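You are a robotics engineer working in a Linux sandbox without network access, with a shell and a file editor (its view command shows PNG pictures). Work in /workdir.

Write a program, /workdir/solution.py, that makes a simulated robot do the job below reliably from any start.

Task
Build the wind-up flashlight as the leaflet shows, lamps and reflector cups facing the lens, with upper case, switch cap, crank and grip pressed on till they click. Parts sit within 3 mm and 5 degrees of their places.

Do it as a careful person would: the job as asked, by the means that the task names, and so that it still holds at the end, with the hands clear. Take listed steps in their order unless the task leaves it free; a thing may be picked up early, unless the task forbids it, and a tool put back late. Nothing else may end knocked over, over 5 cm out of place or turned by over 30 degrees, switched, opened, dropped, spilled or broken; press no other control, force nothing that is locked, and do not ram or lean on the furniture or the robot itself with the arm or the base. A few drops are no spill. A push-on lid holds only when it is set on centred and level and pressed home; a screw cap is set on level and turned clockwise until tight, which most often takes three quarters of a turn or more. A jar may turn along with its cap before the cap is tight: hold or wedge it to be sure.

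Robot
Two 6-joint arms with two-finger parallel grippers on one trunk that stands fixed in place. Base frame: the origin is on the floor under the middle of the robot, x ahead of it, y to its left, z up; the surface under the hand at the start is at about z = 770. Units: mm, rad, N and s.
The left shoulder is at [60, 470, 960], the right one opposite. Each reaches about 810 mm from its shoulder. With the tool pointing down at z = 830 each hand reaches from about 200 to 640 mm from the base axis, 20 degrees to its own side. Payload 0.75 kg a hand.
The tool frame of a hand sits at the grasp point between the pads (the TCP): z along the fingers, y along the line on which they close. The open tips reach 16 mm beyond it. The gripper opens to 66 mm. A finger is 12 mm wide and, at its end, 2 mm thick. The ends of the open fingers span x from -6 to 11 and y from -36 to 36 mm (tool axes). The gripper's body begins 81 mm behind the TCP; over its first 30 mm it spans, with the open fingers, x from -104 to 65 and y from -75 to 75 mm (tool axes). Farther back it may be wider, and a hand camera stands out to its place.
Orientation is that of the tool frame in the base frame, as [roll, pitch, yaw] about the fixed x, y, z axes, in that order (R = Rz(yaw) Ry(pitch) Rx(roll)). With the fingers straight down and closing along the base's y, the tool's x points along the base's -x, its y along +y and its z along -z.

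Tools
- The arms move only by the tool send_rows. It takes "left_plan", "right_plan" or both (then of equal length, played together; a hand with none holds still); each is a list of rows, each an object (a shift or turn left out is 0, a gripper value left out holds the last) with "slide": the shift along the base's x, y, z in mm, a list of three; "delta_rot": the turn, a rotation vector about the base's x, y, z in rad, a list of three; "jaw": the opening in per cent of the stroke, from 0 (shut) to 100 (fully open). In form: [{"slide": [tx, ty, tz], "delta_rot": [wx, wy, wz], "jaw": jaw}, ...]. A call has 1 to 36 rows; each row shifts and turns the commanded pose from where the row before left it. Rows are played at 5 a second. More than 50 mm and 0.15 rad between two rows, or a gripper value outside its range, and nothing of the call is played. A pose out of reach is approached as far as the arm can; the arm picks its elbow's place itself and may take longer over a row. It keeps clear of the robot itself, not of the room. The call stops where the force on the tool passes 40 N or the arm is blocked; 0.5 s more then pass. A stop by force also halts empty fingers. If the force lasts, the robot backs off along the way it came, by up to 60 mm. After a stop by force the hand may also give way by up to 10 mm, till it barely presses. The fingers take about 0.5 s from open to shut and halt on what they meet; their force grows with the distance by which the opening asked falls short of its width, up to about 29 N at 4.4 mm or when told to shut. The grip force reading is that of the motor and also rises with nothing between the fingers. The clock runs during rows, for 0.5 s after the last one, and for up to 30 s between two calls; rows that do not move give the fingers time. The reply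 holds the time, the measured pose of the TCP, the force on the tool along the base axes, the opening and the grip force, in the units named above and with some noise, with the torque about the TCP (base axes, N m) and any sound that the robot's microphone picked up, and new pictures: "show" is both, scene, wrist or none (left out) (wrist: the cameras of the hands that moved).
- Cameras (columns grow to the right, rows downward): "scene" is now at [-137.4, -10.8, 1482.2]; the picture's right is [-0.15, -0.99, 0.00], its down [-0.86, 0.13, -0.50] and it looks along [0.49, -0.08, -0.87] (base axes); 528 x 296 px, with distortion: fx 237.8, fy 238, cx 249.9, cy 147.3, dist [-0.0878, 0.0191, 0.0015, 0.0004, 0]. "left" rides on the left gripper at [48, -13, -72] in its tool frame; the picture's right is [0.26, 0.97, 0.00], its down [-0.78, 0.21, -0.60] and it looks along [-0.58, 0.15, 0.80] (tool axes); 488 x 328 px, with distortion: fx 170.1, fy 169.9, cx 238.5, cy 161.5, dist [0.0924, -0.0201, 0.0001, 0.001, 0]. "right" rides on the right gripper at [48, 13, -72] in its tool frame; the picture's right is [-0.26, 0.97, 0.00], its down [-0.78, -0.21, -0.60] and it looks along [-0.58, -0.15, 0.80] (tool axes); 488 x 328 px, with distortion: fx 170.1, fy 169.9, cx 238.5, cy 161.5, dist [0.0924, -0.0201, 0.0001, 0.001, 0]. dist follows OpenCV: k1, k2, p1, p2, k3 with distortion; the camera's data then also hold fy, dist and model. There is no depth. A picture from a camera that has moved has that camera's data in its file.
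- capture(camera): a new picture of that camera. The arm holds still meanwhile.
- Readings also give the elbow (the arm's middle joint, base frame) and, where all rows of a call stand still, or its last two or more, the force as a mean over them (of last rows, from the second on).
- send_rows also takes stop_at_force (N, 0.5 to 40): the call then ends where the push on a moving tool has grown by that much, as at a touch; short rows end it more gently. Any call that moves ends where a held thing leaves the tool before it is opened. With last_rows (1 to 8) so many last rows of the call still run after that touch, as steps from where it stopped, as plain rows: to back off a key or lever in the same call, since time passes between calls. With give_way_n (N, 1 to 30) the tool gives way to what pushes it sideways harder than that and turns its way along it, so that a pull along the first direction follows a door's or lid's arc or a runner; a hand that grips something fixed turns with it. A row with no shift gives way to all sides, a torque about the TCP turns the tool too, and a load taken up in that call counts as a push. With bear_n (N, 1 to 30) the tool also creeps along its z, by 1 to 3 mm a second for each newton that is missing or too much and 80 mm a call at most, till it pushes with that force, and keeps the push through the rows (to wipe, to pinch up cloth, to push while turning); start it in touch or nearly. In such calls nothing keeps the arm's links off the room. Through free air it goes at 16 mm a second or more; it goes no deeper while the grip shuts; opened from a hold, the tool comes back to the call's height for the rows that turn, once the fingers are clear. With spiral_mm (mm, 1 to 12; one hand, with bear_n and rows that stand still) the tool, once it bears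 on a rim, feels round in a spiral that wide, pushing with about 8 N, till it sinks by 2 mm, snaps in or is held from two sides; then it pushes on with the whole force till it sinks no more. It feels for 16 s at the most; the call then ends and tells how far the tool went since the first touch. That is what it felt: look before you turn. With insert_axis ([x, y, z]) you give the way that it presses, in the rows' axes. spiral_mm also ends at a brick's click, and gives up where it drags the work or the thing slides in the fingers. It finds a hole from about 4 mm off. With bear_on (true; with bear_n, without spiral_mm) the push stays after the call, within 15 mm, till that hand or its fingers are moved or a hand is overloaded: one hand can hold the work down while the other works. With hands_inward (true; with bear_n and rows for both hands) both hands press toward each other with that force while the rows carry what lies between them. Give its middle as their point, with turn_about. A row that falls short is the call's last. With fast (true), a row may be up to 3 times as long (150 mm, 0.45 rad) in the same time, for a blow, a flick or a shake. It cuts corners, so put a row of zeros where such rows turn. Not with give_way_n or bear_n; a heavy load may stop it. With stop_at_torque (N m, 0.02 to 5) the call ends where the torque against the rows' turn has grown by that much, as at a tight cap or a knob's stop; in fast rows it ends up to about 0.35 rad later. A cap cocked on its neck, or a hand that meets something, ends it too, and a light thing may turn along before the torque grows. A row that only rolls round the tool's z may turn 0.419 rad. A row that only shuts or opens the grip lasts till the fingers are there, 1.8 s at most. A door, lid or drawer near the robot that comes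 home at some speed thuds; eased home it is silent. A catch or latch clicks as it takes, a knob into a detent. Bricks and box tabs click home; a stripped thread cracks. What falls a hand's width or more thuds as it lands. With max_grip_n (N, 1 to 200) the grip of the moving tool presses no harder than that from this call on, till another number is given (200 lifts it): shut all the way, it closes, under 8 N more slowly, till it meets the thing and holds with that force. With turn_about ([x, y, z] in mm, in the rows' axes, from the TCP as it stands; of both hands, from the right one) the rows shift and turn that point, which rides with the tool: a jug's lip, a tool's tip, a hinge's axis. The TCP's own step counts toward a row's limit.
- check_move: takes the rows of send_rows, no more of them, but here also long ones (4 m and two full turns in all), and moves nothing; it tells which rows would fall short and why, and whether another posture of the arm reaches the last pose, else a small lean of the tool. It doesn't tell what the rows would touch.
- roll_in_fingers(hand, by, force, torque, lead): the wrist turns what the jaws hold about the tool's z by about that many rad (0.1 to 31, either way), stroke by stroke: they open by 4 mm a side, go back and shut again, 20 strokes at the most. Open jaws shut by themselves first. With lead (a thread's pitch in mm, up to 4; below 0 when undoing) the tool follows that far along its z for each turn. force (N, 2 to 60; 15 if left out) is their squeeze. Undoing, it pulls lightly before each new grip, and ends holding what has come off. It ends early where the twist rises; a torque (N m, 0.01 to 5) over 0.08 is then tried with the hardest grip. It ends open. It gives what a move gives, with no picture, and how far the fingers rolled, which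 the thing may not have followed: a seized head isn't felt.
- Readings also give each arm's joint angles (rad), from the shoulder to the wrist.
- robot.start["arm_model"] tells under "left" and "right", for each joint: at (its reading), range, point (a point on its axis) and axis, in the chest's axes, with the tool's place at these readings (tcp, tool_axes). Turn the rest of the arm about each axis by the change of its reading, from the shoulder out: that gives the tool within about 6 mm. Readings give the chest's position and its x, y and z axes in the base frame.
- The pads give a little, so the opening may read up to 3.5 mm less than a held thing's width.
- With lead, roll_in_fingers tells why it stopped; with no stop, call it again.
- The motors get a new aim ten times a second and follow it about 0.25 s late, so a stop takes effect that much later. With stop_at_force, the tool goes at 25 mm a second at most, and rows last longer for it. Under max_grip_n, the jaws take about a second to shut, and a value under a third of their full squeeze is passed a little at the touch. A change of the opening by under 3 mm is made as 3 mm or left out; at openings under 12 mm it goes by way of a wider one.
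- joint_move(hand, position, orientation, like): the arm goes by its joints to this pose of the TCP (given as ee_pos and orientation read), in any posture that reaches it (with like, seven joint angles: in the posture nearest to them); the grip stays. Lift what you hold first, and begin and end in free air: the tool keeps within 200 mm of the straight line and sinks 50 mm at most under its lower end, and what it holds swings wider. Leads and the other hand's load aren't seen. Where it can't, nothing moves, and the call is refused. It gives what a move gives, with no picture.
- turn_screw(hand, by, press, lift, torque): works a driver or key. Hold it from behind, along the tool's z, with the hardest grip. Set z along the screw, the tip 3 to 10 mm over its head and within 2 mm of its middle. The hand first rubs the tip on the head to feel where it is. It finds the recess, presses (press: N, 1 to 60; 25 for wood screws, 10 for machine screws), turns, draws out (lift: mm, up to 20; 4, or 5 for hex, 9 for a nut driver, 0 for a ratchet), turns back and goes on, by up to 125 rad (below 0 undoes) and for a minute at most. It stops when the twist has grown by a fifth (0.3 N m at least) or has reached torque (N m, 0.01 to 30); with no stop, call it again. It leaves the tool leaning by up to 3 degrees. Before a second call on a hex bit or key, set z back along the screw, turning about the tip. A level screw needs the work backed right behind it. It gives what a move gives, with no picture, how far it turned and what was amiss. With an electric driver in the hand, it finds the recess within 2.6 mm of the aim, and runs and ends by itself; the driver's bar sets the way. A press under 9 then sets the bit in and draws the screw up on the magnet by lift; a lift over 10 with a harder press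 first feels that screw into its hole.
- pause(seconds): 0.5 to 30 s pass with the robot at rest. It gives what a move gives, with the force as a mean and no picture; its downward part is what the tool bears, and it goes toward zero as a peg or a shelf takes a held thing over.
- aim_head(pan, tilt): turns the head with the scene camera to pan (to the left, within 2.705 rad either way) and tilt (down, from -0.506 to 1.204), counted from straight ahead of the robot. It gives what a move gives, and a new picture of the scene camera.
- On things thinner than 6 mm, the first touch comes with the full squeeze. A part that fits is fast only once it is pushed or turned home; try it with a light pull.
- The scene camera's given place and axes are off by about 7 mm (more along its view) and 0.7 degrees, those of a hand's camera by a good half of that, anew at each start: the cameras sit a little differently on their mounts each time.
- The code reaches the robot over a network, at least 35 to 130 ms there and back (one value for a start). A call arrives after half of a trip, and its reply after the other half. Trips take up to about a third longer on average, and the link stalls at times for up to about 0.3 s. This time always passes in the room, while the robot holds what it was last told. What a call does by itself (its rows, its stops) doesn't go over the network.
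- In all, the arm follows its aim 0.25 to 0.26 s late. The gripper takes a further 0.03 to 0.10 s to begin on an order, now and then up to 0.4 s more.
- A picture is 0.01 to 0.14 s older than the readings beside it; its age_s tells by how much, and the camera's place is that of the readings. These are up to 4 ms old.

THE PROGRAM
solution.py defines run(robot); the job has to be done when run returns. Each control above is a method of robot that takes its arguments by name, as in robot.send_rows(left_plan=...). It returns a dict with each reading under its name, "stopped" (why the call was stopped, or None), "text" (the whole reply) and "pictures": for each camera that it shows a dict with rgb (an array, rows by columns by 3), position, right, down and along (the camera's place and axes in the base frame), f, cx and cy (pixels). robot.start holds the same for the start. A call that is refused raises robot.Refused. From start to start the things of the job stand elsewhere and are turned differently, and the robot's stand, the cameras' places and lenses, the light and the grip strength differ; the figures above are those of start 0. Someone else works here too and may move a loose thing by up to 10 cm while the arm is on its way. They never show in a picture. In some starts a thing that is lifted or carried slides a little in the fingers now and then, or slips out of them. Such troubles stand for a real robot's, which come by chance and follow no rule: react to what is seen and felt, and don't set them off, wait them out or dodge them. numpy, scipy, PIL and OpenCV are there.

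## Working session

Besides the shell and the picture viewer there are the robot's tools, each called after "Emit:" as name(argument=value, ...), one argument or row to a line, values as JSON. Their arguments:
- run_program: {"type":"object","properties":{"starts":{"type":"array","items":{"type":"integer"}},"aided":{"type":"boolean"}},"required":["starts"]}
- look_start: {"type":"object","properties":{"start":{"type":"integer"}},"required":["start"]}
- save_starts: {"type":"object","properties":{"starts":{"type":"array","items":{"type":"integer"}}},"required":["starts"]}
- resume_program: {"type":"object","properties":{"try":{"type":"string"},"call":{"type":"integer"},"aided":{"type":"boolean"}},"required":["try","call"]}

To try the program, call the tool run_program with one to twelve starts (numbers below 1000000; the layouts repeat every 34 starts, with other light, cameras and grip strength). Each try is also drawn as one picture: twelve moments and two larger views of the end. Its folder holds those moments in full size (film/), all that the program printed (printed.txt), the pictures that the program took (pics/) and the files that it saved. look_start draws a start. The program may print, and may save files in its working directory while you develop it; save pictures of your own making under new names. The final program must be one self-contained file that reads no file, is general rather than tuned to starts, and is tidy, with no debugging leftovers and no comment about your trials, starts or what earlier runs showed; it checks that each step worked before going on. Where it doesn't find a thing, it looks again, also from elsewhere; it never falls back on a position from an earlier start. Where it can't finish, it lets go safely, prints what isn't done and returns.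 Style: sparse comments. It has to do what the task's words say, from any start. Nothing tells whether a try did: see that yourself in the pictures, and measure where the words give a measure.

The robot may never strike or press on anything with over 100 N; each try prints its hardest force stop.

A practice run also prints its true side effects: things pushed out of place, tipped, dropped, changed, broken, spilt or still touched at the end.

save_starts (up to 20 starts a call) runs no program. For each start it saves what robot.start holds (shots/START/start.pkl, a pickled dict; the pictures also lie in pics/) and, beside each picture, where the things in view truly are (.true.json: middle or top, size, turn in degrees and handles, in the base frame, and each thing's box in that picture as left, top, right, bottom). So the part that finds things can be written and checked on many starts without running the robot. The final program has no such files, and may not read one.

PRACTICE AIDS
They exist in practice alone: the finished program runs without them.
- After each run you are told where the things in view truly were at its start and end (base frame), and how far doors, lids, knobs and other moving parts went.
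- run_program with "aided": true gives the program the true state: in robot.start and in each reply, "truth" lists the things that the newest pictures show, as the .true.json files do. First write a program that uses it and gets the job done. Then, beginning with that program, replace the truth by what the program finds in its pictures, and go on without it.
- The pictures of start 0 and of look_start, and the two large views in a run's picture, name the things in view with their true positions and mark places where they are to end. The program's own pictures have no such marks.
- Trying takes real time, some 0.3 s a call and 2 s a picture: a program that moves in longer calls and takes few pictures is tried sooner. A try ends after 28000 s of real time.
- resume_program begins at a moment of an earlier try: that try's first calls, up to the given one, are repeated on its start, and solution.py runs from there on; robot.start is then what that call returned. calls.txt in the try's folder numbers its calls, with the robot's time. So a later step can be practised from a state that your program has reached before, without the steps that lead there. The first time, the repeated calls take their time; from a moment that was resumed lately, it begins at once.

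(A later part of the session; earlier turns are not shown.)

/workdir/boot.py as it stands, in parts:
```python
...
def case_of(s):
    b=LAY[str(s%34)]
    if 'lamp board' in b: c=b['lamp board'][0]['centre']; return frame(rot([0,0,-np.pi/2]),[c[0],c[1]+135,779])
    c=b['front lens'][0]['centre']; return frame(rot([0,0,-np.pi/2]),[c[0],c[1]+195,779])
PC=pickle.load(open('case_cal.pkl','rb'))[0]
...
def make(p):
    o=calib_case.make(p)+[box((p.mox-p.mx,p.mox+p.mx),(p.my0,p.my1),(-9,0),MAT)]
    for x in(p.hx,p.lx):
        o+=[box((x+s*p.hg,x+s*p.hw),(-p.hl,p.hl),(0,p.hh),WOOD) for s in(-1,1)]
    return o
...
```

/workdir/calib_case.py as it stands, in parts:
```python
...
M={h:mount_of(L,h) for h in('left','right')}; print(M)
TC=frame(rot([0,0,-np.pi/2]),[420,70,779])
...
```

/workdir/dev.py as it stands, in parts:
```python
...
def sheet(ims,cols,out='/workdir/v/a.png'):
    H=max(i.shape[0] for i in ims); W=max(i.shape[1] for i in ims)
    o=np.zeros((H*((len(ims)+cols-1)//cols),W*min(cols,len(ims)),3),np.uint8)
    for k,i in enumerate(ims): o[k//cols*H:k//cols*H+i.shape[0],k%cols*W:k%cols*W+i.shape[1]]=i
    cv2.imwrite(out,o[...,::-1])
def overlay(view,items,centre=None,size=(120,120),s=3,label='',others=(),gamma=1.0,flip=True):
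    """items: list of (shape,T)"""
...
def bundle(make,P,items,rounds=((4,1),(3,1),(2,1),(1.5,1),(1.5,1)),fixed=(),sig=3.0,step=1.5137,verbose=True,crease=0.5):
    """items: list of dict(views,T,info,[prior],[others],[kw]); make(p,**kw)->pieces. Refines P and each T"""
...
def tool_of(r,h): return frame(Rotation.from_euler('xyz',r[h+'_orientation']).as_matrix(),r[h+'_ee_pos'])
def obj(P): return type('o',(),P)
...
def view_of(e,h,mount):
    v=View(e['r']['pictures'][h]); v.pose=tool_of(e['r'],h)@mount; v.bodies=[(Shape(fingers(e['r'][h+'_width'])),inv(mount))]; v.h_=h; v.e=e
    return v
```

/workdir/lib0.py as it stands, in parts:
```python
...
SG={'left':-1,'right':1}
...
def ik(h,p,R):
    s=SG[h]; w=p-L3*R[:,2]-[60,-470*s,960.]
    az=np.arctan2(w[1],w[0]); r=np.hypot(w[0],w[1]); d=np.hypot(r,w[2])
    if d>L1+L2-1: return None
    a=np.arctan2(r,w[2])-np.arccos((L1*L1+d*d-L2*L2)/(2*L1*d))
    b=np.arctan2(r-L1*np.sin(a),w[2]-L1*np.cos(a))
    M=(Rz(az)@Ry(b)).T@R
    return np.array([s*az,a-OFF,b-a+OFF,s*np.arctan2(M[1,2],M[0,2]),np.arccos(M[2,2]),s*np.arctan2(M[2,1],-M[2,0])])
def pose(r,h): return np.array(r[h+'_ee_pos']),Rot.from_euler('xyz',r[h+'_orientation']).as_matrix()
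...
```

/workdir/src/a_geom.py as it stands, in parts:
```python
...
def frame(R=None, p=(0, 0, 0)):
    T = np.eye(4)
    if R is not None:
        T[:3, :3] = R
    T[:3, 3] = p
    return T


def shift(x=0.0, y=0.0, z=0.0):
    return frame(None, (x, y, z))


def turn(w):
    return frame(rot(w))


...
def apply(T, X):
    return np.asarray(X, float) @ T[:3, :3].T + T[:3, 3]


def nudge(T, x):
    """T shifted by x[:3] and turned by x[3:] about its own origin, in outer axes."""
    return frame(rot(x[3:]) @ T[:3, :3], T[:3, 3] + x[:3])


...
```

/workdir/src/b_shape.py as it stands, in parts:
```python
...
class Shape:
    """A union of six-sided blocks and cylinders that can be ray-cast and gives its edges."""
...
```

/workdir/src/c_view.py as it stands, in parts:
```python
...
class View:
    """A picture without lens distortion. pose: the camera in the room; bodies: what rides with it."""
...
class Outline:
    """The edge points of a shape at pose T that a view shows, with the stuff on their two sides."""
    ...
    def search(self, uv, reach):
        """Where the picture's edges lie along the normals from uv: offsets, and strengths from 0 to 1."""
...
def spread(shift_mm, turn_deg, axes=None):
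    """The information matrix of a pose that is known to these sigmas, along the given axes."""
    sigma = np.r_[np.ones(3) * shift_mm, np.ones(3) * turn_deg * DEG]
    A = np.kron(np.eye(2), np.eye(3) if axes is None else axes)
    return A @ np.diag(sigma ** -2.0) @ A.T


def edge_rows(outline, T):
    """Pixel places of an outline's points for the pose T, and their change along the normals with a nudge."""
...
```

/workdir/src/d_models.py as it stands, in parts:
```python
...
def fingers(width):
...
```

```bash
cd /workdir; export OMP_NUM_THREADS=1 OPENBLAS_NUM_THREADS=1; ls runs/009_start*/fits.pkl; cat > calib_bench.py <<'E'
from boot import *
items=[]
for s in(10,29,24,9):
    L=pickle.load(open(f'runs/009_start{s}/log.pkl','rb')); out,M=pickle.load(open(f'runs/009_start{s}/fits.pkl','rb')); TC=case_of(s)
    for i,T,sc in out:
        e=L[i]
        if sc>.6 and e['tag']=='case' and i%2==0:
            items.append(dict(views=[view_of(e,e['h'],M[e['h']])],T=T,info=spread(15,5),prior=TC))
    del L
print(len(items))
P=bundle(make,PC,items,fixed=('mx',),rounds=[(r,1) for r in(3,2,1.5,1.2,1.2)],step=2.5137)
pickle.dump(P,open('bench.pkl','wb'))
sh=Shape(make(obj(P)),1)
sheet([overlay(it['views'][0],[(sh,it['T'])],(244,100),(400,200),2,'') for it in [items[k] for k in(3,11,15,21,40,50)]],2)
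E
python3 calib_bench.py
```

```text
runs/009_start10/fits.pkl
runs/009_start24/fits.pkl
runs/009_start29/fits.pkl
runs/009_start9/fits.pkl
{'left': array([[  0.26,  -0.77,  -0.58,  47.24],
       [  0.97,   0.21,   0.15, -12.95],
       [  0.  ,  -0.6 ,   0.8 , -72.2 ],
       [  0.  ,   0.  ,   0.  ,   1.  ]]), 'right': array([[ -0.27,  -0.77,  -0.58,  46.87],
       [  0.96,  -0.21,  -0.17,  16.39],
       [  0.01,  -0.6 ,   0.8 , -78.59],
       [  0.  ,   0.  ,   0.  ,   1.  ]])}
52
X=75.43(0.04), Y=28.20(0.02), H=19.60(0.03), F=3.23(0.05), W=3.07(0.01), jx=84.23(0.04), jy=36.85(0.02), jh=6.56(0.03), jg=76.31(0.04), jgy=29.04(0.02), g=20.16(0.03), cx=34.27(0.04), cy=15.21(0.03), ch=7.34(0.05), co=8.76(0.03), ci=8.53(0.03), dx=-52.36(0.05), dh=7.12(0.06), do=13.64(0.04), di=13.03(0.04), p1=-32.19(0.04), p2=-7.94(0.04), p3=18.21(0.04), t1=25.01(0.09), t2=29.41(0.09), t3=33.23(0.09), s1=17.51(0.07), s2=22.06(0.07), s3=26.44(0.07), pr=3.42(0.02), pin=1.21(0.02), r1=73.86(0.10), r2a=67.54(0.08), r2b=69.47(0.08), r3a=52.39(0.07), r3b=54.43(0.08), r4a=46.35(0.08), r4b=48.48(0.08), ry=20.79(0.03), rh=17.59(0.07), ox=0.11(0.02), oy=-0.08(0.01), my0=-170.53(0.08), my1=49.16(0.03), mox=0.30(0.12), hx=134.97(0.07), hg=0.71(0.05), hw=6.99(0.04), hl=20.07(0.04), hh=8.30(0.05), lx=195.36(0.10)
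score [0.33 0.43 0.44 0.46 0.52 0.47 0.59 0.54 0.36 0.44 0.55 0.51 0.62 0.68 0.47 0.5  0.51 0.44 0.42 0.55 0.44 0.51 0.42 0.62 0.36 0.37 0.47 0.43 0.45 0.4  0.61 0.44 0.39 0.73 0.63 0.44 0.41 0.6  0.4
 0.55 0.59 0.51 0.56 0.5  0.39 0.44 0.38 0.42 0.54 0.58 0.54 0.5 ] rms 0.1458992363353586
```

View /workdir/v/a.png

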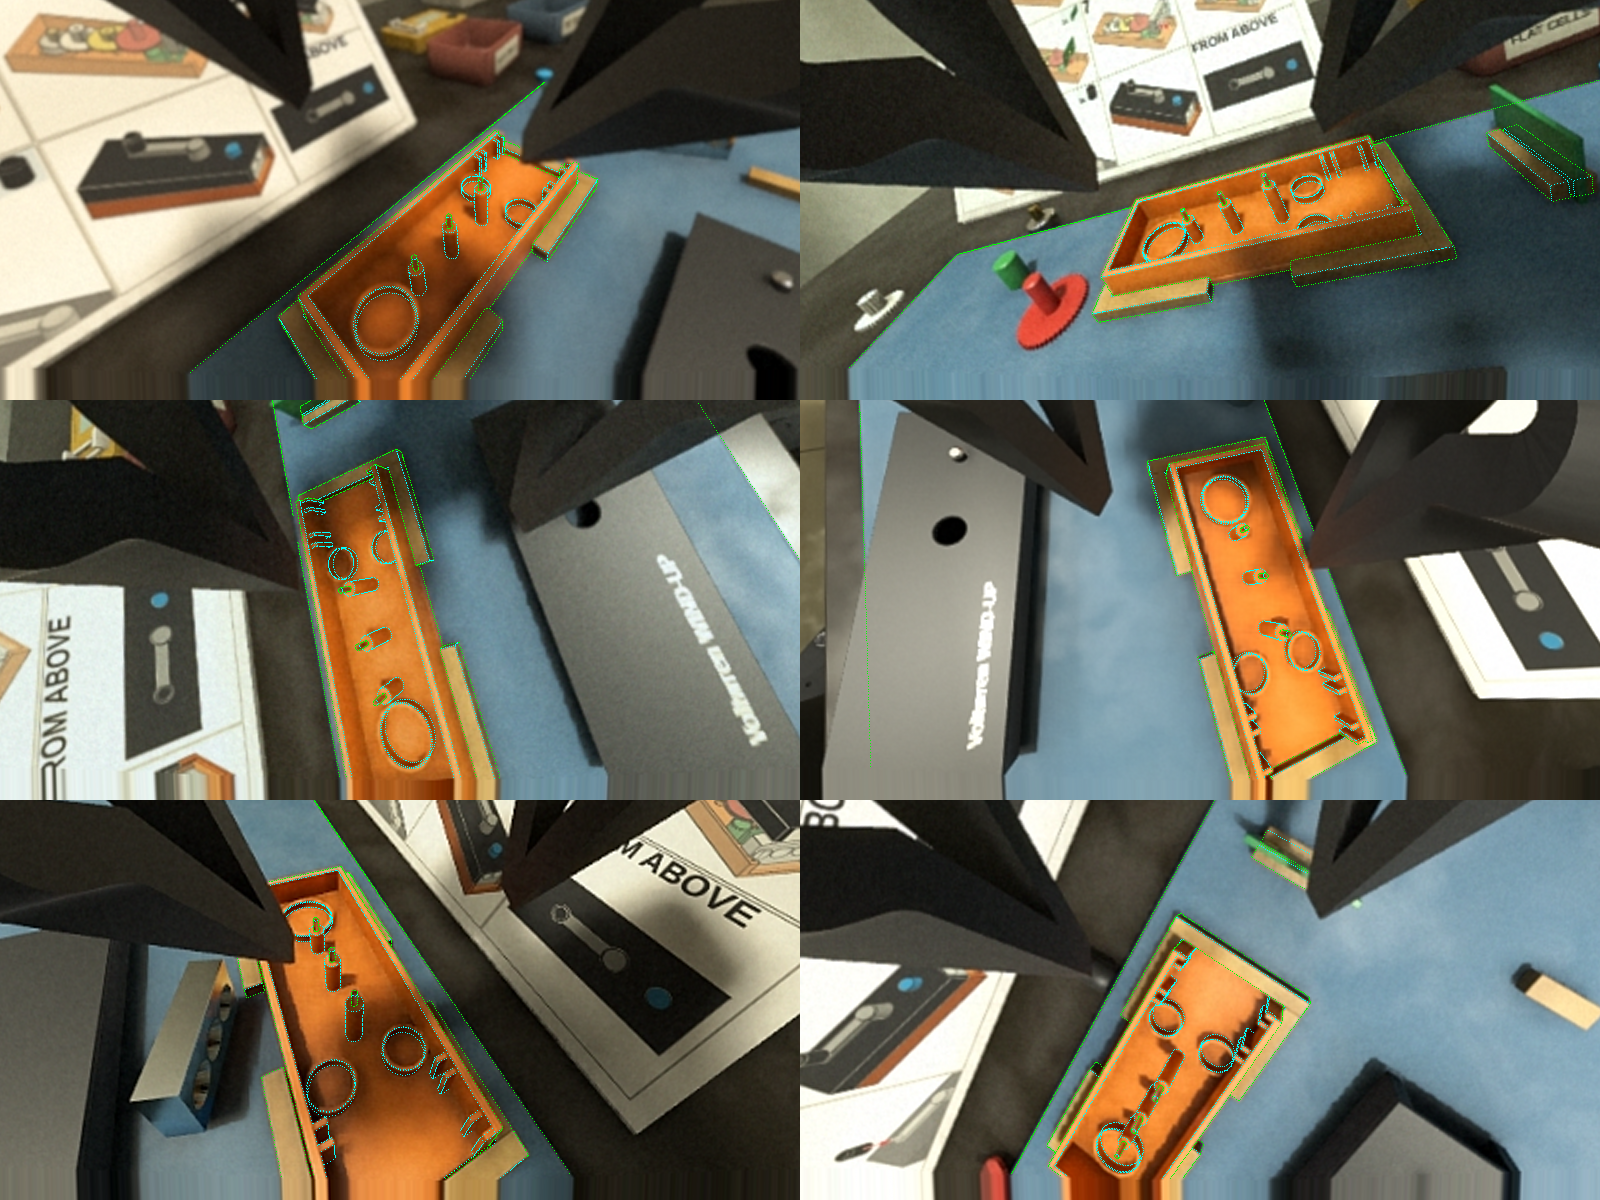

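```bash
cd /workdir; export OMP_NUM_THREADS=1 OPENBLAS_NUM_THREADS=1; cat > calib_bench2.py <<'E'
from boot import *
PN=dict(PC); PN.update(X=75,Y=28,H=19.4,F=3.2,W=3,jx=83.8,jy=36.8,jh=6.3,jg=75.9,jgy=28.9,g=20,cx=34.1,cy=15.2,ch=8.3,co=9.5,ci=7.9,dx=-52,dh=8.3,do=14.2,di=12.4,p1=-32,p2=-8,p3=18.1,hg=1.9,hw=7,hl=20,hh=8.5,ox=0,oy=0,my1=49.5,my0=-169.7,mx=279.3)
if __name__=='__main__':
  items=[]
  for s in(10,29,24,9):
    L=pickle.load(open(f'runs/009_start{s}/log.pkl','rb')); out,M=pickle.load(open(f'runs/009_start{s}/fits.pkl','rb')); TC=case_of(s)
    for i,T,sc in out:
        e=L[i]
        if sc>.55:
            items.append(dict(views=[view_of(e,e['h'],M[e['h']])],T=T,info=spread(15,5),prior=TC,s=s,i=i,h=e['h'],tag=e['tag'],tool=tool_of(e['r'],e['h']),mount=M[e['h']],q=np.array(e['r'][e['h']+'_joint angles'])[lib0.J6]))
            del items[-1]['views'][0].e
    del L
  free=('mx','my0','my1','mox','H','jh','hx','lx','hh','jx','jy','F')
  P=bundle(make,PN,items,fixed=[k for k in PN if k not in free],rounds=[(r,1) for r in(3,2,1.5,1.2,1.2)],step=2.5137)
  for it in items: it['cam']=it.pop('views')[0].pose
  pickle.dump((P,items),open('bench.pkl','wb'))
E
python3 calib_bench2.py | head -2
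cat > kinfit.py <<'E'
from dev import *
import lib0
from scipy.optimize import least_squares
P,items=pickle.load(open('bench.pkl','rb'))
def chain(h,q):
    s=lib0.SG[h]; T=shift(60,-470*s,960); out=[]
    for ax,a,after in ((EZ*s,q[0],None),(EY,q[1],(60,0,300)),(EY,q[2],None),(EZ*s,q[3],(0,0,300)),(EY,q[4],None),(EZ*s,q[5],(0,0,199.7))):
        T=T@turn(ax*a); out.append((T[:3,3].copy(),T[:3,:3]@ax,T.copy()))
        if after: T=T@shift(*after)
    return T,out
def grav(h,q,cx=0):
    T,J=chain(h,q); m=[(1,apply(J[1][2],[20,0,200]),.8),(2,apply(J[2][2],[0,0,170]),.75),(4,apply(J[4][2],[0,0,50]),.15),(5,apply(T,[cx,0,-100]),.65)]
    return np.array([sum(np.cross(c-p,[0,0,-9.81*kg])@a for k,c,kg in m if k>=j)/1000 for j,(p,a,_) in enumerate(J)])
if __name__=='__main__':
  mode=sys.argv[1]
  for s in(10,29,24,9):
    for h in('left','right'):
        D=[it for it in items if it['s']==s and it['h']==h and (it['tag']=='case' or 'S' in mode) and it['score']>.3]
        for it in D:
            it['qq']=lib0.ik(h,it['tool'][:3,3],it['tool'][:3,:3]); it['g']=grav(h,it['qq'],-20)
            C=np.linalg.inv(it['A'])*4+np.diag([.3,.3,.3,.002,.002,.002])**2; it['W']=np.linalg.cholesky(np.linalg.inv(C)).T
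        def err(x,it):
            dq=x[:6].copy()
            if 'g' in mode: dq=dq+x[12:18]*it['g']
            if 'b' in mode: dq=dq+x[18:24]*np.tanh(it['g']/[1,.3,.3,.03,.03,.03])
            T=chain(h,it['qq']+dq)[0]
            if 'B' in mode: T=shift(*x[24:27])@T
            cam=nudge(T@it['mount'],np.zeros(6)) if 'm' not in mode else T@it['mount']@frame(rot(x[9:12]),x[6:9])
            return gap(it['cam']@inv(cam)@it['prior'],it['T'])
        sg=np.r_[[.05]*6,[2]*3,[.01]*3,[.1]*6,[.02]*6,[3]*3]
        f=least_squares(lambda x:np.r_[np.concatenate([it['W']@err(x*sg,it) for it in D]),x],np.zeros(27),loss='soft_l1',f_scale=2)
        x=f.x*sg; E=np.array([err(x,it) for it in D])*[1,1,1,57,57,57]
        print(s,h,len(D),'cost %.0f'%f.cost,'mad',np.median(abs(E),0)*1.48)
        print('    off',(x[:6]*1e3).round(0),'mount',x[6:9].round(1),(x[9:12]*57).round(2),'g',(x[12:18]*1e3).round(1),'b',(x[18:24]*1e3).round(1),x[24:].round(1))
E
for m in o om omg omgb; do echo == $m; python3 kinfit.py $m | if [ $m = o -o $m = om ]; then grep cost; else cat; fi; done
```

```text
{'left': array([[  0.26,  -0.77,  -0.58,  47.24],
       [  0.97,   0.21,   0.15, -12.95],
== o
10 left 16 cost 337 mad [2.3  1.32 1.3  0.39 0.49 0.23]
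10 right 14 cost 260 mad [2.08 1.6  0.69 0.25 0.65 0.3 ]
29 left 16 cost 506 mad [2.25 2.05 2.43 0.54 0.66 0.43]
29 right 14 cost 454 mad [2.73 1.45 1.1  0.98 0.57 0.45]
24 left 16 cost 816 mad [4.74 5.48 1.75 0.21 0.44 0.09]
24 right 15 cost 382 mad [2.38 3.08 1.04 0.51 0.62 0.18]
9 left 2 cost 13 mad [0.71 0.19 0.15 0.34 0.63 0.36]
9 right 15 cost 401 mad [2.43 1.33 0.86 0.84 0.87 0.67]
== om
10 left 16 cost 80 mad [0.51 0.38 0.37 0.15 0.48 0.12]
10 right 14 cost 39 mad [0.24 0.28 0.34 0.09 0.33 0.05]
29 left 16 cost 51 mad [0.37 0.29 0.34 0.09 0.3  0.07]
29 right 14 cost 32 mad [0.16 0.18 0.34 0.06 0.32 0.1 ]
24 left 16 cost 76 mad [0.21 0.24 0.42 0.12 0.14 0.09]
24 right 15 cost 46 mad [0.25 0.33 0.26 0.28 0.13 0.11]
9 left 2 cost 7 mad [0.02 0.23 0.36 0.2  0.42 0.4 ]
9 right 15 cost 57 mad [0.23 0.32 0.31 0.19 0.35 0.24]
== omg
10 left 16 cost 67 mad [0.45 0.21 0.15 0.21 0.47 0.18]
    off [-17.   6.  17.  26.  43.  -7.] mount [ 1.7 -2.7 -2.1] [-0.13 -0.3  -0.36] g [ 0.   0.4 -9.1 -3.7  6.4  6.7] b [0. 0. 0. 0. 0. 0.] [0. 0. 0.]
10 right 14 cost 34 mad [0.2  0.18 0.19 0.08 0.35 0.06]
    off [ 15.   7.  -0. -44.   5.  41.] mount [-1.   7.3 -5.5] [0.21 0.02 0.2 ] g [-0.  -0.3 -2.   1.8  2.7  7. ] b [0. 0. 0. 0. 0. 0.] [0. 0. 0.]
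29 left 16 cost 40 mad [0.29 0.16 0.27 0.16 0.24 0.08]
    off [ 14.  -6.  -2. -29. -26. -13.] mount [ 2.  -1.9 -2.7] [ 0.04 -0.51 -0.54] g [ 0.  -0.1  4.1  5.1 -6.9  0.8] b [0. 0. 0. 0. 0. 0.] [0. 0. 0.]
29 right 14 cost 29 mad [0.11 0.12 0.28 0.1  0.28 0.06]
    off [ -9.  -5.   4.  24. -11.  45.] mount [-2.7 -1.4  8.6] [ 1.14 -0.15  0.19] g [ -0.    0.3   1.2  -5.1  -3.6 -14.8] b [0. 0. 0. 0. 0. 0.] [0. 0. 0.]
24 left 16 cost 74 mad [0.21 0.17 0.37 0.11 0.15 0.08]
    off [-7.  2.  7. 10. 11. 19.] mount [-1.4 -1.  -8.9] [-0.11 -0.11 -0.01] g [ 0.   0.2 -2.9 -0.3  0.9  2.2] b [0. 0. 0. 0. 0. 0.] [0. 0. 0.]
24 right 15 cost 35 mad [0.31 0.21 0.22 0.18 0.2  0.12]
    off [-14.  -9.  -6.  42.  -2.  43.] mount [-1.6 -2.6 -2.5] [-0.16  0.21  0.43] g [ -0.    0.1   4.    5.3  -2.7 -15.6] b [0. 0. 0. 0. 0. 0.] [0. 0. 0.]
9 left 2 cost 4 mad [0.07 0.16 0.44 0.21 0.32 0.14]
    off [ -7.  18. -10.   9.  38. -24.] mount [-0.3 -0.6 -1.1] [-0.05  0.08  0.15] g [  -0.     0.3   -6.2   -0.5  -15.2 -152.5] b [0. 0. 0. 0. 0. 0.] [0. 0. 0.]
9 right 15 cost 52 mad [0.23 0.25 0.45 0.13 0.35 0.22]
    off [-12.   7.  -2.  29.  21. -13.] mount [-4.4 -3.3  3.1] [0.13 0.71 0.83] g [  0.   -0.4  -1.7  -3.4  -3.5 -11. ] b [0. 0. 0. 0. 0. 0.] [0. 0. 0.]
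== omgb
10 left 16 cost 66 mad [0.44 0.22 0.18 0.2  0.47 0.16]
    off [-17.   5.  14.  26.  43.  -7.] mount [ 1.7 -2.7 -2.1] [-0.14 -0.29 -0.36] g [  0.    0.3  -8.9  -1.9   6.3 -42.1] b [-0.   0.9  2.2 -0.4  0.2  3.4] [0. 0. 0.]
10 right 14 cost 33 mad [0.22 0.19 0.18 0.09 0.32 0.08]
    off [ 15.   6.  -0. -44.   5.  40.] mount [-1.   7.3 -5.5] [0.2  0.01 0.2 ] g [ -0.   -0.3  -2.    2.5   4.1 -43.4] b [-0.   0.9 -0.  -0.1 -0.5  2.9] [0. 0. 0.]
29 left 16 cost 39 mad [0.24 0.17 0.26 0.15 0.24 0.08]
    off [ 14.  -5.  -3. -29. -27. -13.] mount [ 2.  -1.9 -2.6] [ 0.04 -0.51 -0.54] g [  0.   -0.2   4.7   8.6  -8.4 -15.8] b [ 0.  -0.8 -0.5 -1.   1.   1. ] [0. 0. 0.]
29 right 14 cost 28 mad [0.12 0.14 0.29 0.11 0.27 0.08]
    off [ -9.  -4.   2.  24. -11.  45.] mount [-2.7 -1.4  8.6] [ 1.13 -0.15  0.2 ] g [  0.    0.2   1.7  -3.6  -4.  -60.8] b [ 0.  -0.6  0.3 -0.5 -0.1  3.3] [0. 0. 0.]
24 left 16 cost 73 mad [0.18 0.19 0.37 0.11 0.14 0.08]
    off [-7.  2.  6. 10. 11. 19.] mount [-1.4 -1.  -8.9] [-0.11 -0.1  -0.01] g [-0.   0.2 -2.8 -1.6 -0.4 19.3] b [ 0.   0.4  0.9  0.3  0.2 -1. ] [0. 0. 0.]
24 right 15 cost 35 mad [0.33 0.19 0.24 0.17 0.21 0.1 ]
    off [-14.  -7.  -6.  42.  -2.  43.] mount [-1.5 -2.6 -2.6] [-0.16  0.21  0.43] g [  0.    0.1   4.2   4.5  -3.4 -57.5] b [ 0.  -1.2 -0.9  0.1  0.2  2.7] [0. 0. 0.]
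9 left 2 cost 2 mad [0.08 0.14 0.46 0.15 0.2  0.1 ]
    off [ -7.  26. -15.  10.  37. -26.] mount [-0.  -0.4 -0.2] [-0.07  0.07  0.13] g [ -0.   -0.8  -6.    7.4  -9.9 -10.5] b [ -0.    4.   -2.3   0.4  -5.5 -11. ] [0. 0. 0.]
9 right 15 cost 51 mad [0.13 0.28 0.5  0.14 0.35 0.21]
    off [-12.   6.  -2.  29.  19. -13.] mount [-4.4 -3.4  3.1] [0.14 0.72 0.83] g [-0.  -0.5 -1.6  0.7 -3.5 -2.9] b [ 0.   1.  -0.3 -1.1  2.3 -0.5] [0. 0. 0.]
```

```bash
cd /workdir; export OMP_NUM_THREADS=1 OPENBLAS_NUM_THREADS=1; cat > t6.py <<'E'
from dev import *
K={(10,'left'):([1.7,-2.7,-2.1],[-.13,-.3,-.36]),(10,'right'):([-1,7.3,-5.5],[.21,.02,.2]),(29,'left'):([2,-1.9,-2.7],[.04,-.51,-.54]),(29,'right'):([-2.7,-1.4,8.6],[1.14,-.15,.19]),(24,'left'):([-1.4,-1,-8.9],[-.11,-.11,0]),(24,'right'):([-1.6,-2.6,-2.5],[-.16,.21,.43]),(9,'left'):([0,0,0],[0,0,0]),(9,'right'):([-4.4,-3.3,3.1],[.13,.71,.83])}
ims=[]
for s in(10,29,24,9):
    L=pickle.load(open(f'runs/009_start{s}/log.pkl','rb')); out,M=pickle.load(open(f'runs/009_start{s}/fits.pkl','rb'))
    for h in M:
        E=[e for e in L if e['h']==h and e['tag']=='case']; e=E[3]
        G=np.mean([(inv(tool_of(e['r'],h))@View(e['r']['pictures'][h]).pose)[:3,3] for e in E[:3]],0)
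        k=K[s,h]; M2=M[h]@frame(rot(np.array(k[1])/57),k[0])
        print(s,h,'given',G,'finger',M[h][:3,3],'kin',M2[:3,3])
        e=[e for e in L if e['h']==h and e['tag']=='survey'][1]
        v=View(e['r']['pictures'][h]); v.pose=np.eye(4); sh=Shape(fingers(65.9),1)
        o=[Outline(v,sh,inv(m)) for m in(M[h],M2)]
        im=cv2.resize(np.clip(v.rgb,0,255)[80:300,40:440],None,fx=2,fy=2); im=(255*(im/255)**.6).astype(np.uint8)
        for oo,c in zip(o,[(0,255,0),(255,0,255)]):
            for u in oo.uv[oo.border]: cv2.circle(im,tuple(np.rint((u-[40,80])*2+.5).astype(int)),0,c,-1)
        cv2.putText(im,f'{s} {h}',(3,13),0,.5,(255,255,255),1); ims.append(im)
sheet(ims,2)
E
python3 t6.py
```

```text
10 left given [ 48.79 -12.46 -72.32] finger [ 47.28 -14.52 -73.1 ] kin [ 51.03 -13.78 -73.22]
10 right given [ 48.14  12.51 -72.24] finger [ 47.5   14.56 -65.54] kin [ 45.34  13.03 -74.34]
29 left given [ 48.   -12.2  -72.44] finger [ 48.13 -16.68 -78.23] kin [ 51.68 -15.6  -79.29]
29 right given [ 48.29  12.66 -72.19] finger [ 48.02  11.7  -77.08] kin [ 44.55   8.18 -69.42]
24 left given [ 49.1  -12.72 -72.41] finger [ 47.81 -12.27 -67.89] kin [ 53.42 -15.08 -74.43]
24 right given [ 48.07  12.62 -72.1 ] finger [ 49.07  13.08 -73.34] kin [ 52.95  12.49 -73.8 ]
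9 left given [ 48.4  -13.53 -72.16] finger [ 45.15 -12.22 -69.82] kin [ 45.15 -12.22 -69.82]
9 right given [ 47.94  12.72 -72.55] finger [ 46.32  15.14 -77.85] kin [ 48.33  11.11 -73.42]
```

View /workdir/v/a.png

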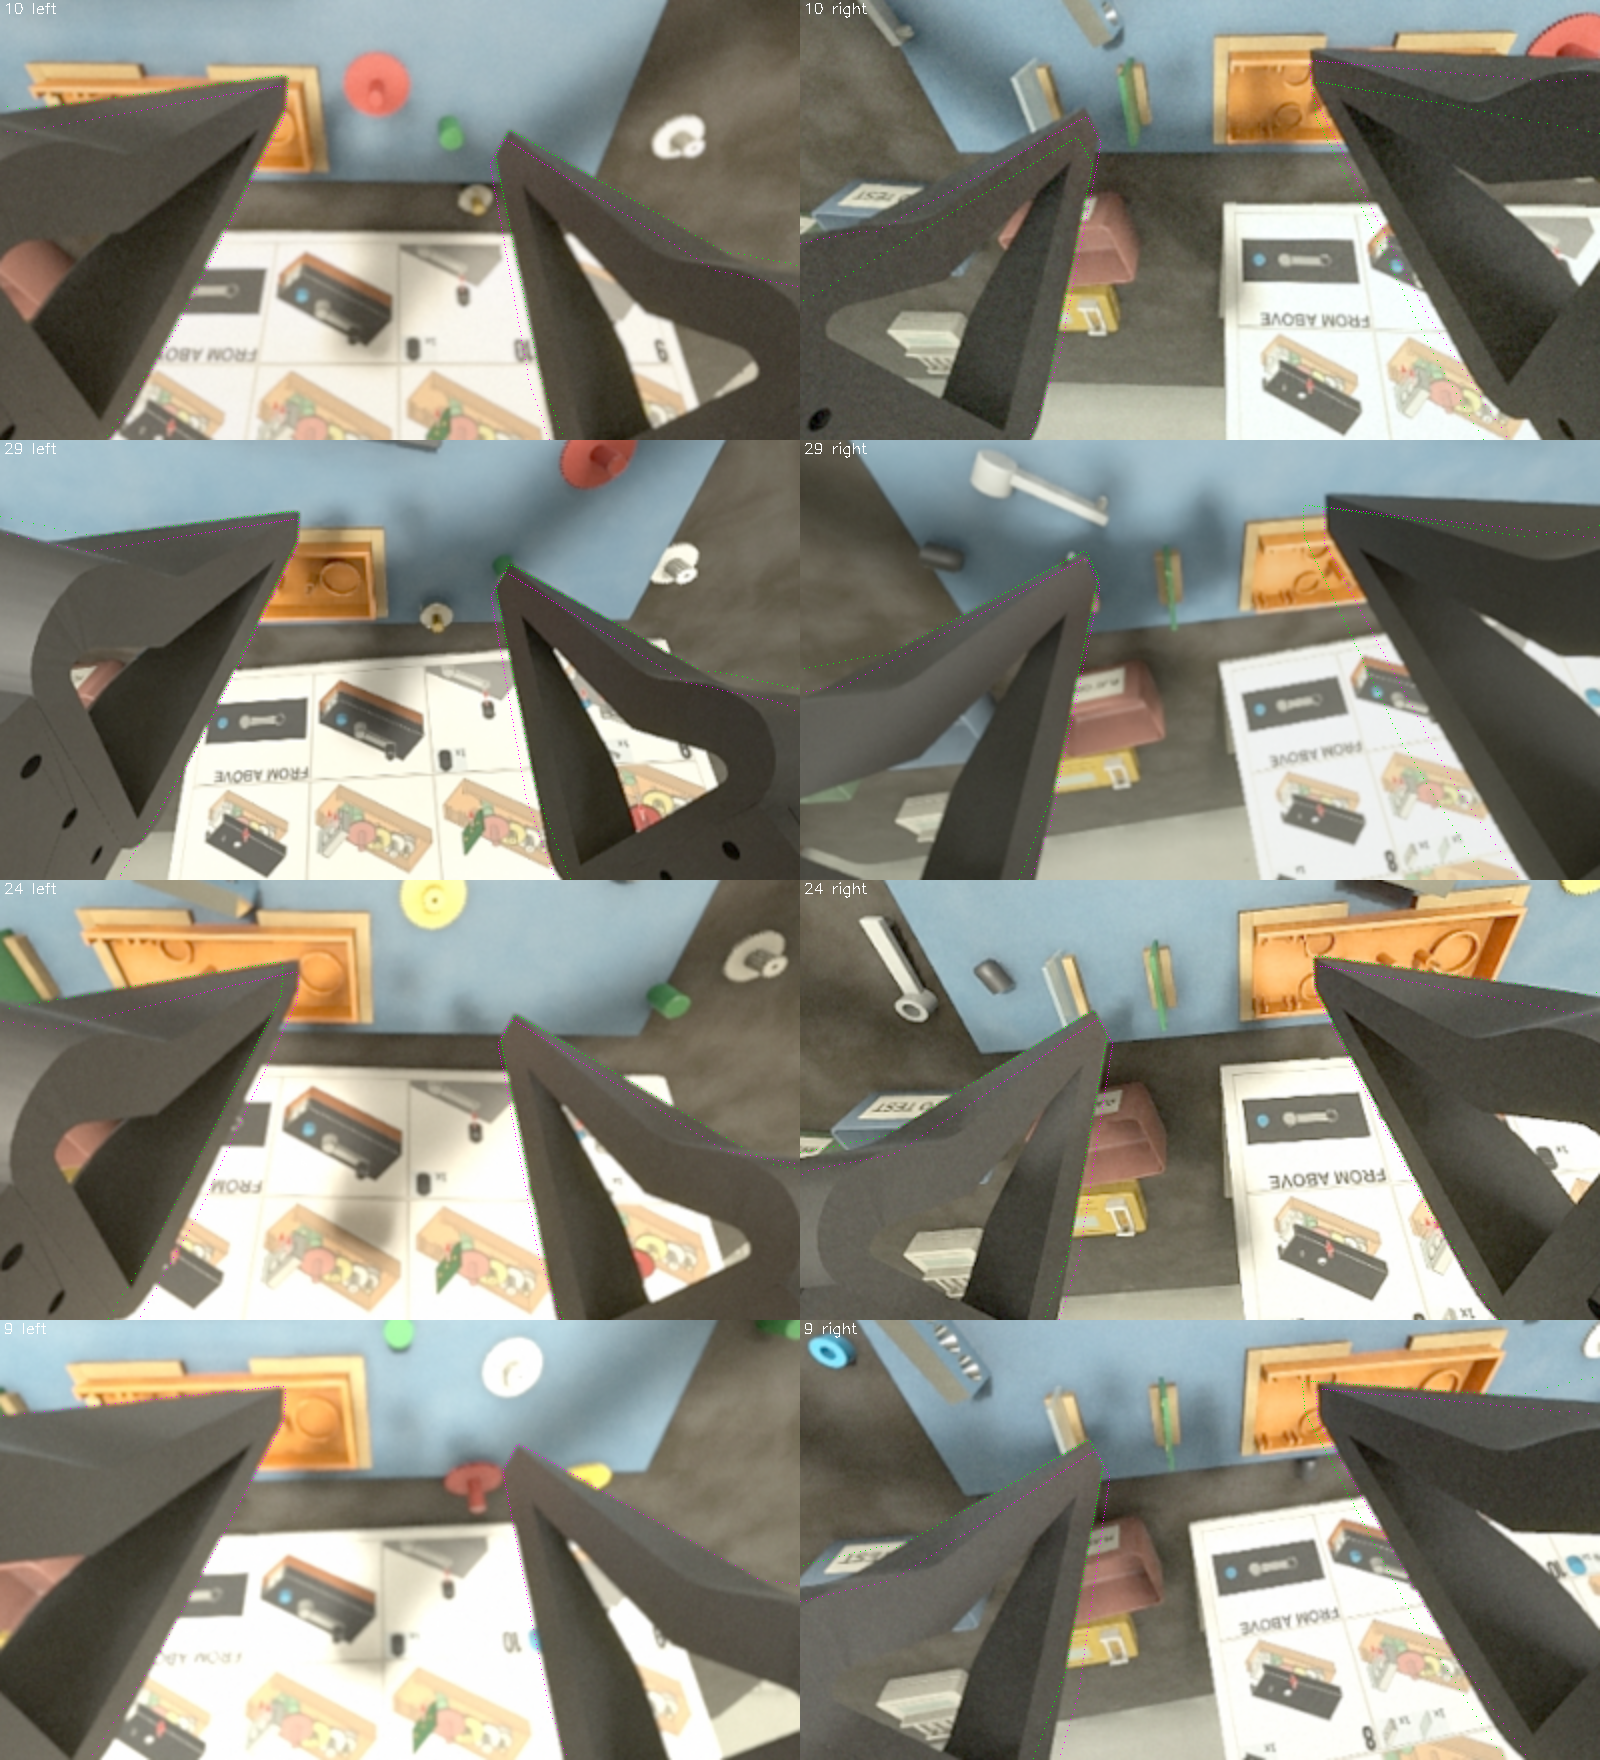

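```bash
cd /workdir; export OMP_NUM_THREADS=1 OPENBLAS_NUM_THREADS=1; sed -i 's/^M={h:mount_of.*//; s/^L=pickle.*//' calib_case.py; cat > t7.py <<'E'
from boot import *
P,items=pickle.load(open('bench.pkl','rb')); sh=Shape(make(obj(P)),2.0)
for s in(10,29,24,9):
    L=pickle.load(open(f'runs/009_start{s}/log.pkl','rb'))
    for h in('left','right'):
        D=[it for it in items if it['s']==s and it['h']==h and it['score']>.3]
        V=[view_of(L[it['i']],h,it['mount']) for it in D]; Ts=[it['T'] for it in D]; f0=V[0].f; c0=V[0].c.copy()
        for rnd in range(6):
            H=np.eye(3)*1e-3; g=np.zeros(3); keep=[]
            for v,T in zip(V,Ts):
                o=Outline(v,sh,T); uv,J=edge_rows(o,T); off,st=o.search(uv,2)
                Jp=np.c_[(o.normal*(uv-v.c)).sum(1),o.normal]; w=st*np.where(o.border,1,.4)/(1+(off/.6)**2)**2/.25
                Ai=np.linalg.inv(spread(15,5)+J.T@(w[:,None]*J)); B=J.T@(w[:,None]*Jp); a=J.T@(w*off)
                H+=Jp.T@(w[:,None]*Jp)-B.T@Ai@B; g+=Jp.T@(w*off)-B.T@Ai@a; keep.append((Ai,B,a))
            x=np.linalg.solve(H,g); Ts=[nudge(T,k[0]@(k[2]-k[1]@x)) for T,k in zip(Ts,keep)]
            for v in V: v.f*=1+x[0]; v.c=v.c+x[1:]
        print(s,h,len(D),'f ratio %.4f'%(V[0].f/f0),V[0].c-c0,np.sqrt(np.diag(np.linalg.inv(H)))*[100,1,1],f0,c0)
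E
python3 t7.py; cat /tmp/b9 | sed -n 8,32p
```

```text
10 left 22 f ratio 1.0035 [-0.37  0.2 ] [0.08 0.09 0.13] 170.1 [238.5 161.5]
10 right 19 f ratio 0.9998 [-0.32 -0.44] [0.1  0.1  0.14] 170.1 [238.5 161.5]
29 left 22 f ratio 0.9989 [-0.47 -0.86] [0.09 0.08 0.15] 170.1 [238.5 161.5]
29 right 19 f ratio 0.9935 [-0.92 -1.05] [0.09 0.1  0.13] 170.1 [238.5 161.5]
24 left 22 f ratio 1.0059 [-0.82  0.35] [0.09 0.08 0.15] 170.1 [238.5 161.5]
24 right 21 f ratio 0.9973 [-0.5  -0.64] [0.08 0.08 0.13] 170.1 [238.5 161.5]
9 left 8 f ratio 0.9858 [-0.07 -1.34] [0.29 0.22 0.42] 170.1 [238.5 161.5]
9 right 21 f ratio 0.9993 [-0.42 -0.16] [0.07 0.09 0.13] 170.1 [238.5 161.5]
3 survey 0.71 12 [ 7.15 -6.5   7.44 -1.92 -1.5   0.93] 0.8
4 survey 0.64 12 [ 7.83 -7.03  3.66 -1.42 -1.37  1.13] 0.6
5 survey 0.67 12 [ 8.09 -7.48  0.91 -1.34 -0.18  0.94] 0.5
6 survey 0.78 11 [11.14 -4.31  5.81 -2.63 -1.23  0.7 ] 0.3
7 survey 0.7 10 [12.34 -3.51  5.91 -0.7  -1.52  1.37] 0.3
8 survey 0.89 1 [ 9.13 -3.53 45.21 -1.75 -3.7   0.9 ] 0.6
9 case 0.29 3 [ 16.89 -15.28  49.59  -3.93  -9.22   1.07] 0.9
12 case 0.27 6 [ 22.31 -16.63  47.76  -3.2  -13.42  -1.46] 0.5
15 case 0.2 2 [ 34.   -14.84  56.11  -5.25 -17.35  -2.81] 0.5
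18 case 0.18 9 [ 25.92  -4.91  50.62   0.34 -13.63  -5.88] 0.6
21 case 0.23 4 [ 19.53   9.87  35.18   6.99 -12.65  -7.22] 0.8
24 case 0.23 1 [ 14.15  13.49  29.53  10.54 -12.27  -7.1 ] 0.7
27 case 0.24 8 [-3.6   1.29 27.27  9.36 -5.65 -6.11] 0.7
30 case 0.23 7 [ 4.81  5.69 25.7  11.66 -8.46 -2.49] 0.6
33 case 0.29 1 [ 4.23 -3.25 22.67  6.68 -3.51  0.17] 0.8
34 case 0.35 10 [-2.04 -7.14 17.77  5.96  1.88  0.96] 0.8
37 case 0.28 1 [-3.37  9.96  2.14  9.99  1.92  3.16] 0.5
40 case 0.26 8 [-8.33 -8.29  9.55 10.29  2.84 -0.29] 0.7
43 case 0.31 4 [  5.01 -15.43  11.25   8.48   1.66   0.99] 0.6
46 case 0.51 1 [ 0.07 -7.63  1.13  0.25  0.83  0.81] 0.6
49 case 0.59 1 [ 0.21 -4.3   1.66 -1.58 -0.85  0.1 ] 0.5
52 case 0.57 2 [ 2.22 -0.83  0.28 -0.27 -1.92  1.52] 0.7
55 survey 0.79 10 [ 5.3   4.54  6.21 -0.79 -1.94  0.21] 0.7
56 survey 0.8 13 [ 4.03  3.33  3.01 -1.25 -1.93 -0.03] 0.6
57 survey 0.72 12 [ 3.27  2.26  0.37 -1.55 -0.97 -0.05] 0.5
```

```bash
cd /workdir; export OMP_NUM_THREADS=1 OPENBLAS_NUM_THREADS=1
cat > t8.py <<'E'
from dev import *
import lib0
from kinfit import chain,grav
from scipy.optimize import least_squares
for s in(10,29,24,9):
    L=pickle.load(open(f'runs/009_start{s}/log.pkl','rb'))
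    for h in('left','right'):
        E=[e for e in L if e['h']==h and 'p' in e]
        Q=np.array([lib0.ik(h,*lib0.pose(e['r'],h)) for e in E]); G=np.array([grav(h,q,-20) for q in Q])
        dq=np.diff(Q,axis=0); d=np.sign(dq); ok=abs(dq)>.03
        def res(x,full=False):
            C=np.array([lib0.ik(h,e['p']+x[:3],e['R']@rot(x[3:6]/1e3)) for e in E]); e=(Q-C)[1:]*1e3
            r=e-G[1:]*x[6:12]+d*(x[12:18]+abs(G[1:])*x[18:24])
            return np.where(ok,r,np.nan) if full else np.r_[r[ok],x[18:24]*.3,x[6:12]*.05]
        f=least_squares(res,np.zeros(24),loss='soft_l1'); x=f.x
        print(s,h,'dp',x[:3].round(1),'dR',x[3:6].round(0),'g',x[6:12].round(1),'w',x[12:18].round(1),'wg',x[18:24].round(1),'sd',np.nanstd(res(x,True),0).round(1))
print(G.min(0),G.max(0))
E
python3 t8.py
```

```text
10 left dp [ 0.9 -0.2  3.8] dR [ 12. -10.   1.] g [  0.    2.2   2.6  12.7   6.4 105.4] w [ 0.4  9.1 72.2  7.4  3.4 -1. ] wg [  0.    0.6 -17.8  -2.3  -3.9   1.7] sd [ 3.2  6.5 10.7  6.3  6.   6.3]
10 right dp [0.1 0.1 7.9] dR [-18. -15.  -0.] g [ 0.   3.4 -0.2  3.7 16.8  3. ] w [ 1.2  9.8 14.7  9.2  2.5  1. ] wg [-0.   0.6 -2.3 -2.3  6.8 -1.6] sd [ 3.1  5.9 10.5  5.7  6.1  5.4]
29 left dp [ 1.  -0.3  6.1] dR [ 10. -13.  -0.] g [ 0.   2.7  1.6 16.2 -0.1 92.6] w [ 0.6  2.6 -6.7  5.8  4.8  2.7] wg [-0.   1.6  4.1 -5.6 -1.2 -0.2] sd [ 2.4  6.3 12.4  7.6  7.3  6.8]
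29 right dp [-0.   1.1  8.4] dR [-16. -16.  -6.] g [ 0.   3.5  0.6 16.1 14.5 13.8] w [-0.5  1.9 -4.3  5.2  2.   2.3] wg [-0.   1.8  3.4  1.3 -1.8  5.7] sd [ 3.8  6.5 11.7  5.4  5.9  7. ]
24 left dp [-0.7 -0.7  5.8] dR [ 16. -12.  -0.] g [ 0.   2.5  2.   8.7  5.9 40.7] w [ 1.5 13.8 56.9  5.8  3.5  2.3] wg [ -0.    0.2 -14.    2.9   0.6  -1. ] sd [2.9 4.5 7.5 4.1 4.  3.7]
24 right dp [-0.8 -0.4 10.9] dR [-20. -12.   1.] g [ 0.   2.6  2.1 13.3  4.  42.1] w [  0.5  12.4 -10.1   6.9   3.4   3.7] wg [ -0.    0.5   5.1 -12.8   7.6  -0.2] sd [3.7 4.3 8.  3.8 5.6 4.6]
9 left dp [1.2 0.1 5.6] dR [  8. -16.  -1.] g [ -0.    2.7   2.2  17.7  -0.7 -35.4] w [ 1.   3.3 10.6  3.8  5.8  4.2] wg [ -0.    1.6  -1.1   1.9 -18.5   0.3] sd [1.6 3.3 5.4 3.2 3.8 3.6]
9 right dp [ 0.1 -1.1  8.9] dR [-20.  -7.   0.] g [ 0.   2.3  2.2 -3.7  8.6 71. ] w [0.3 4.9 4.2 6.9 4.6 2.1] wg [-0.   1.4  1.3 17.8  0.7 -0.3] sd [1.7 3.  4.6 7.1 3.8 5.4]
[ 0.    2.25  3.4  -0.35  0.07 -0.08] [0.   9.58 4.03 0.38 0.44 0.09]
```

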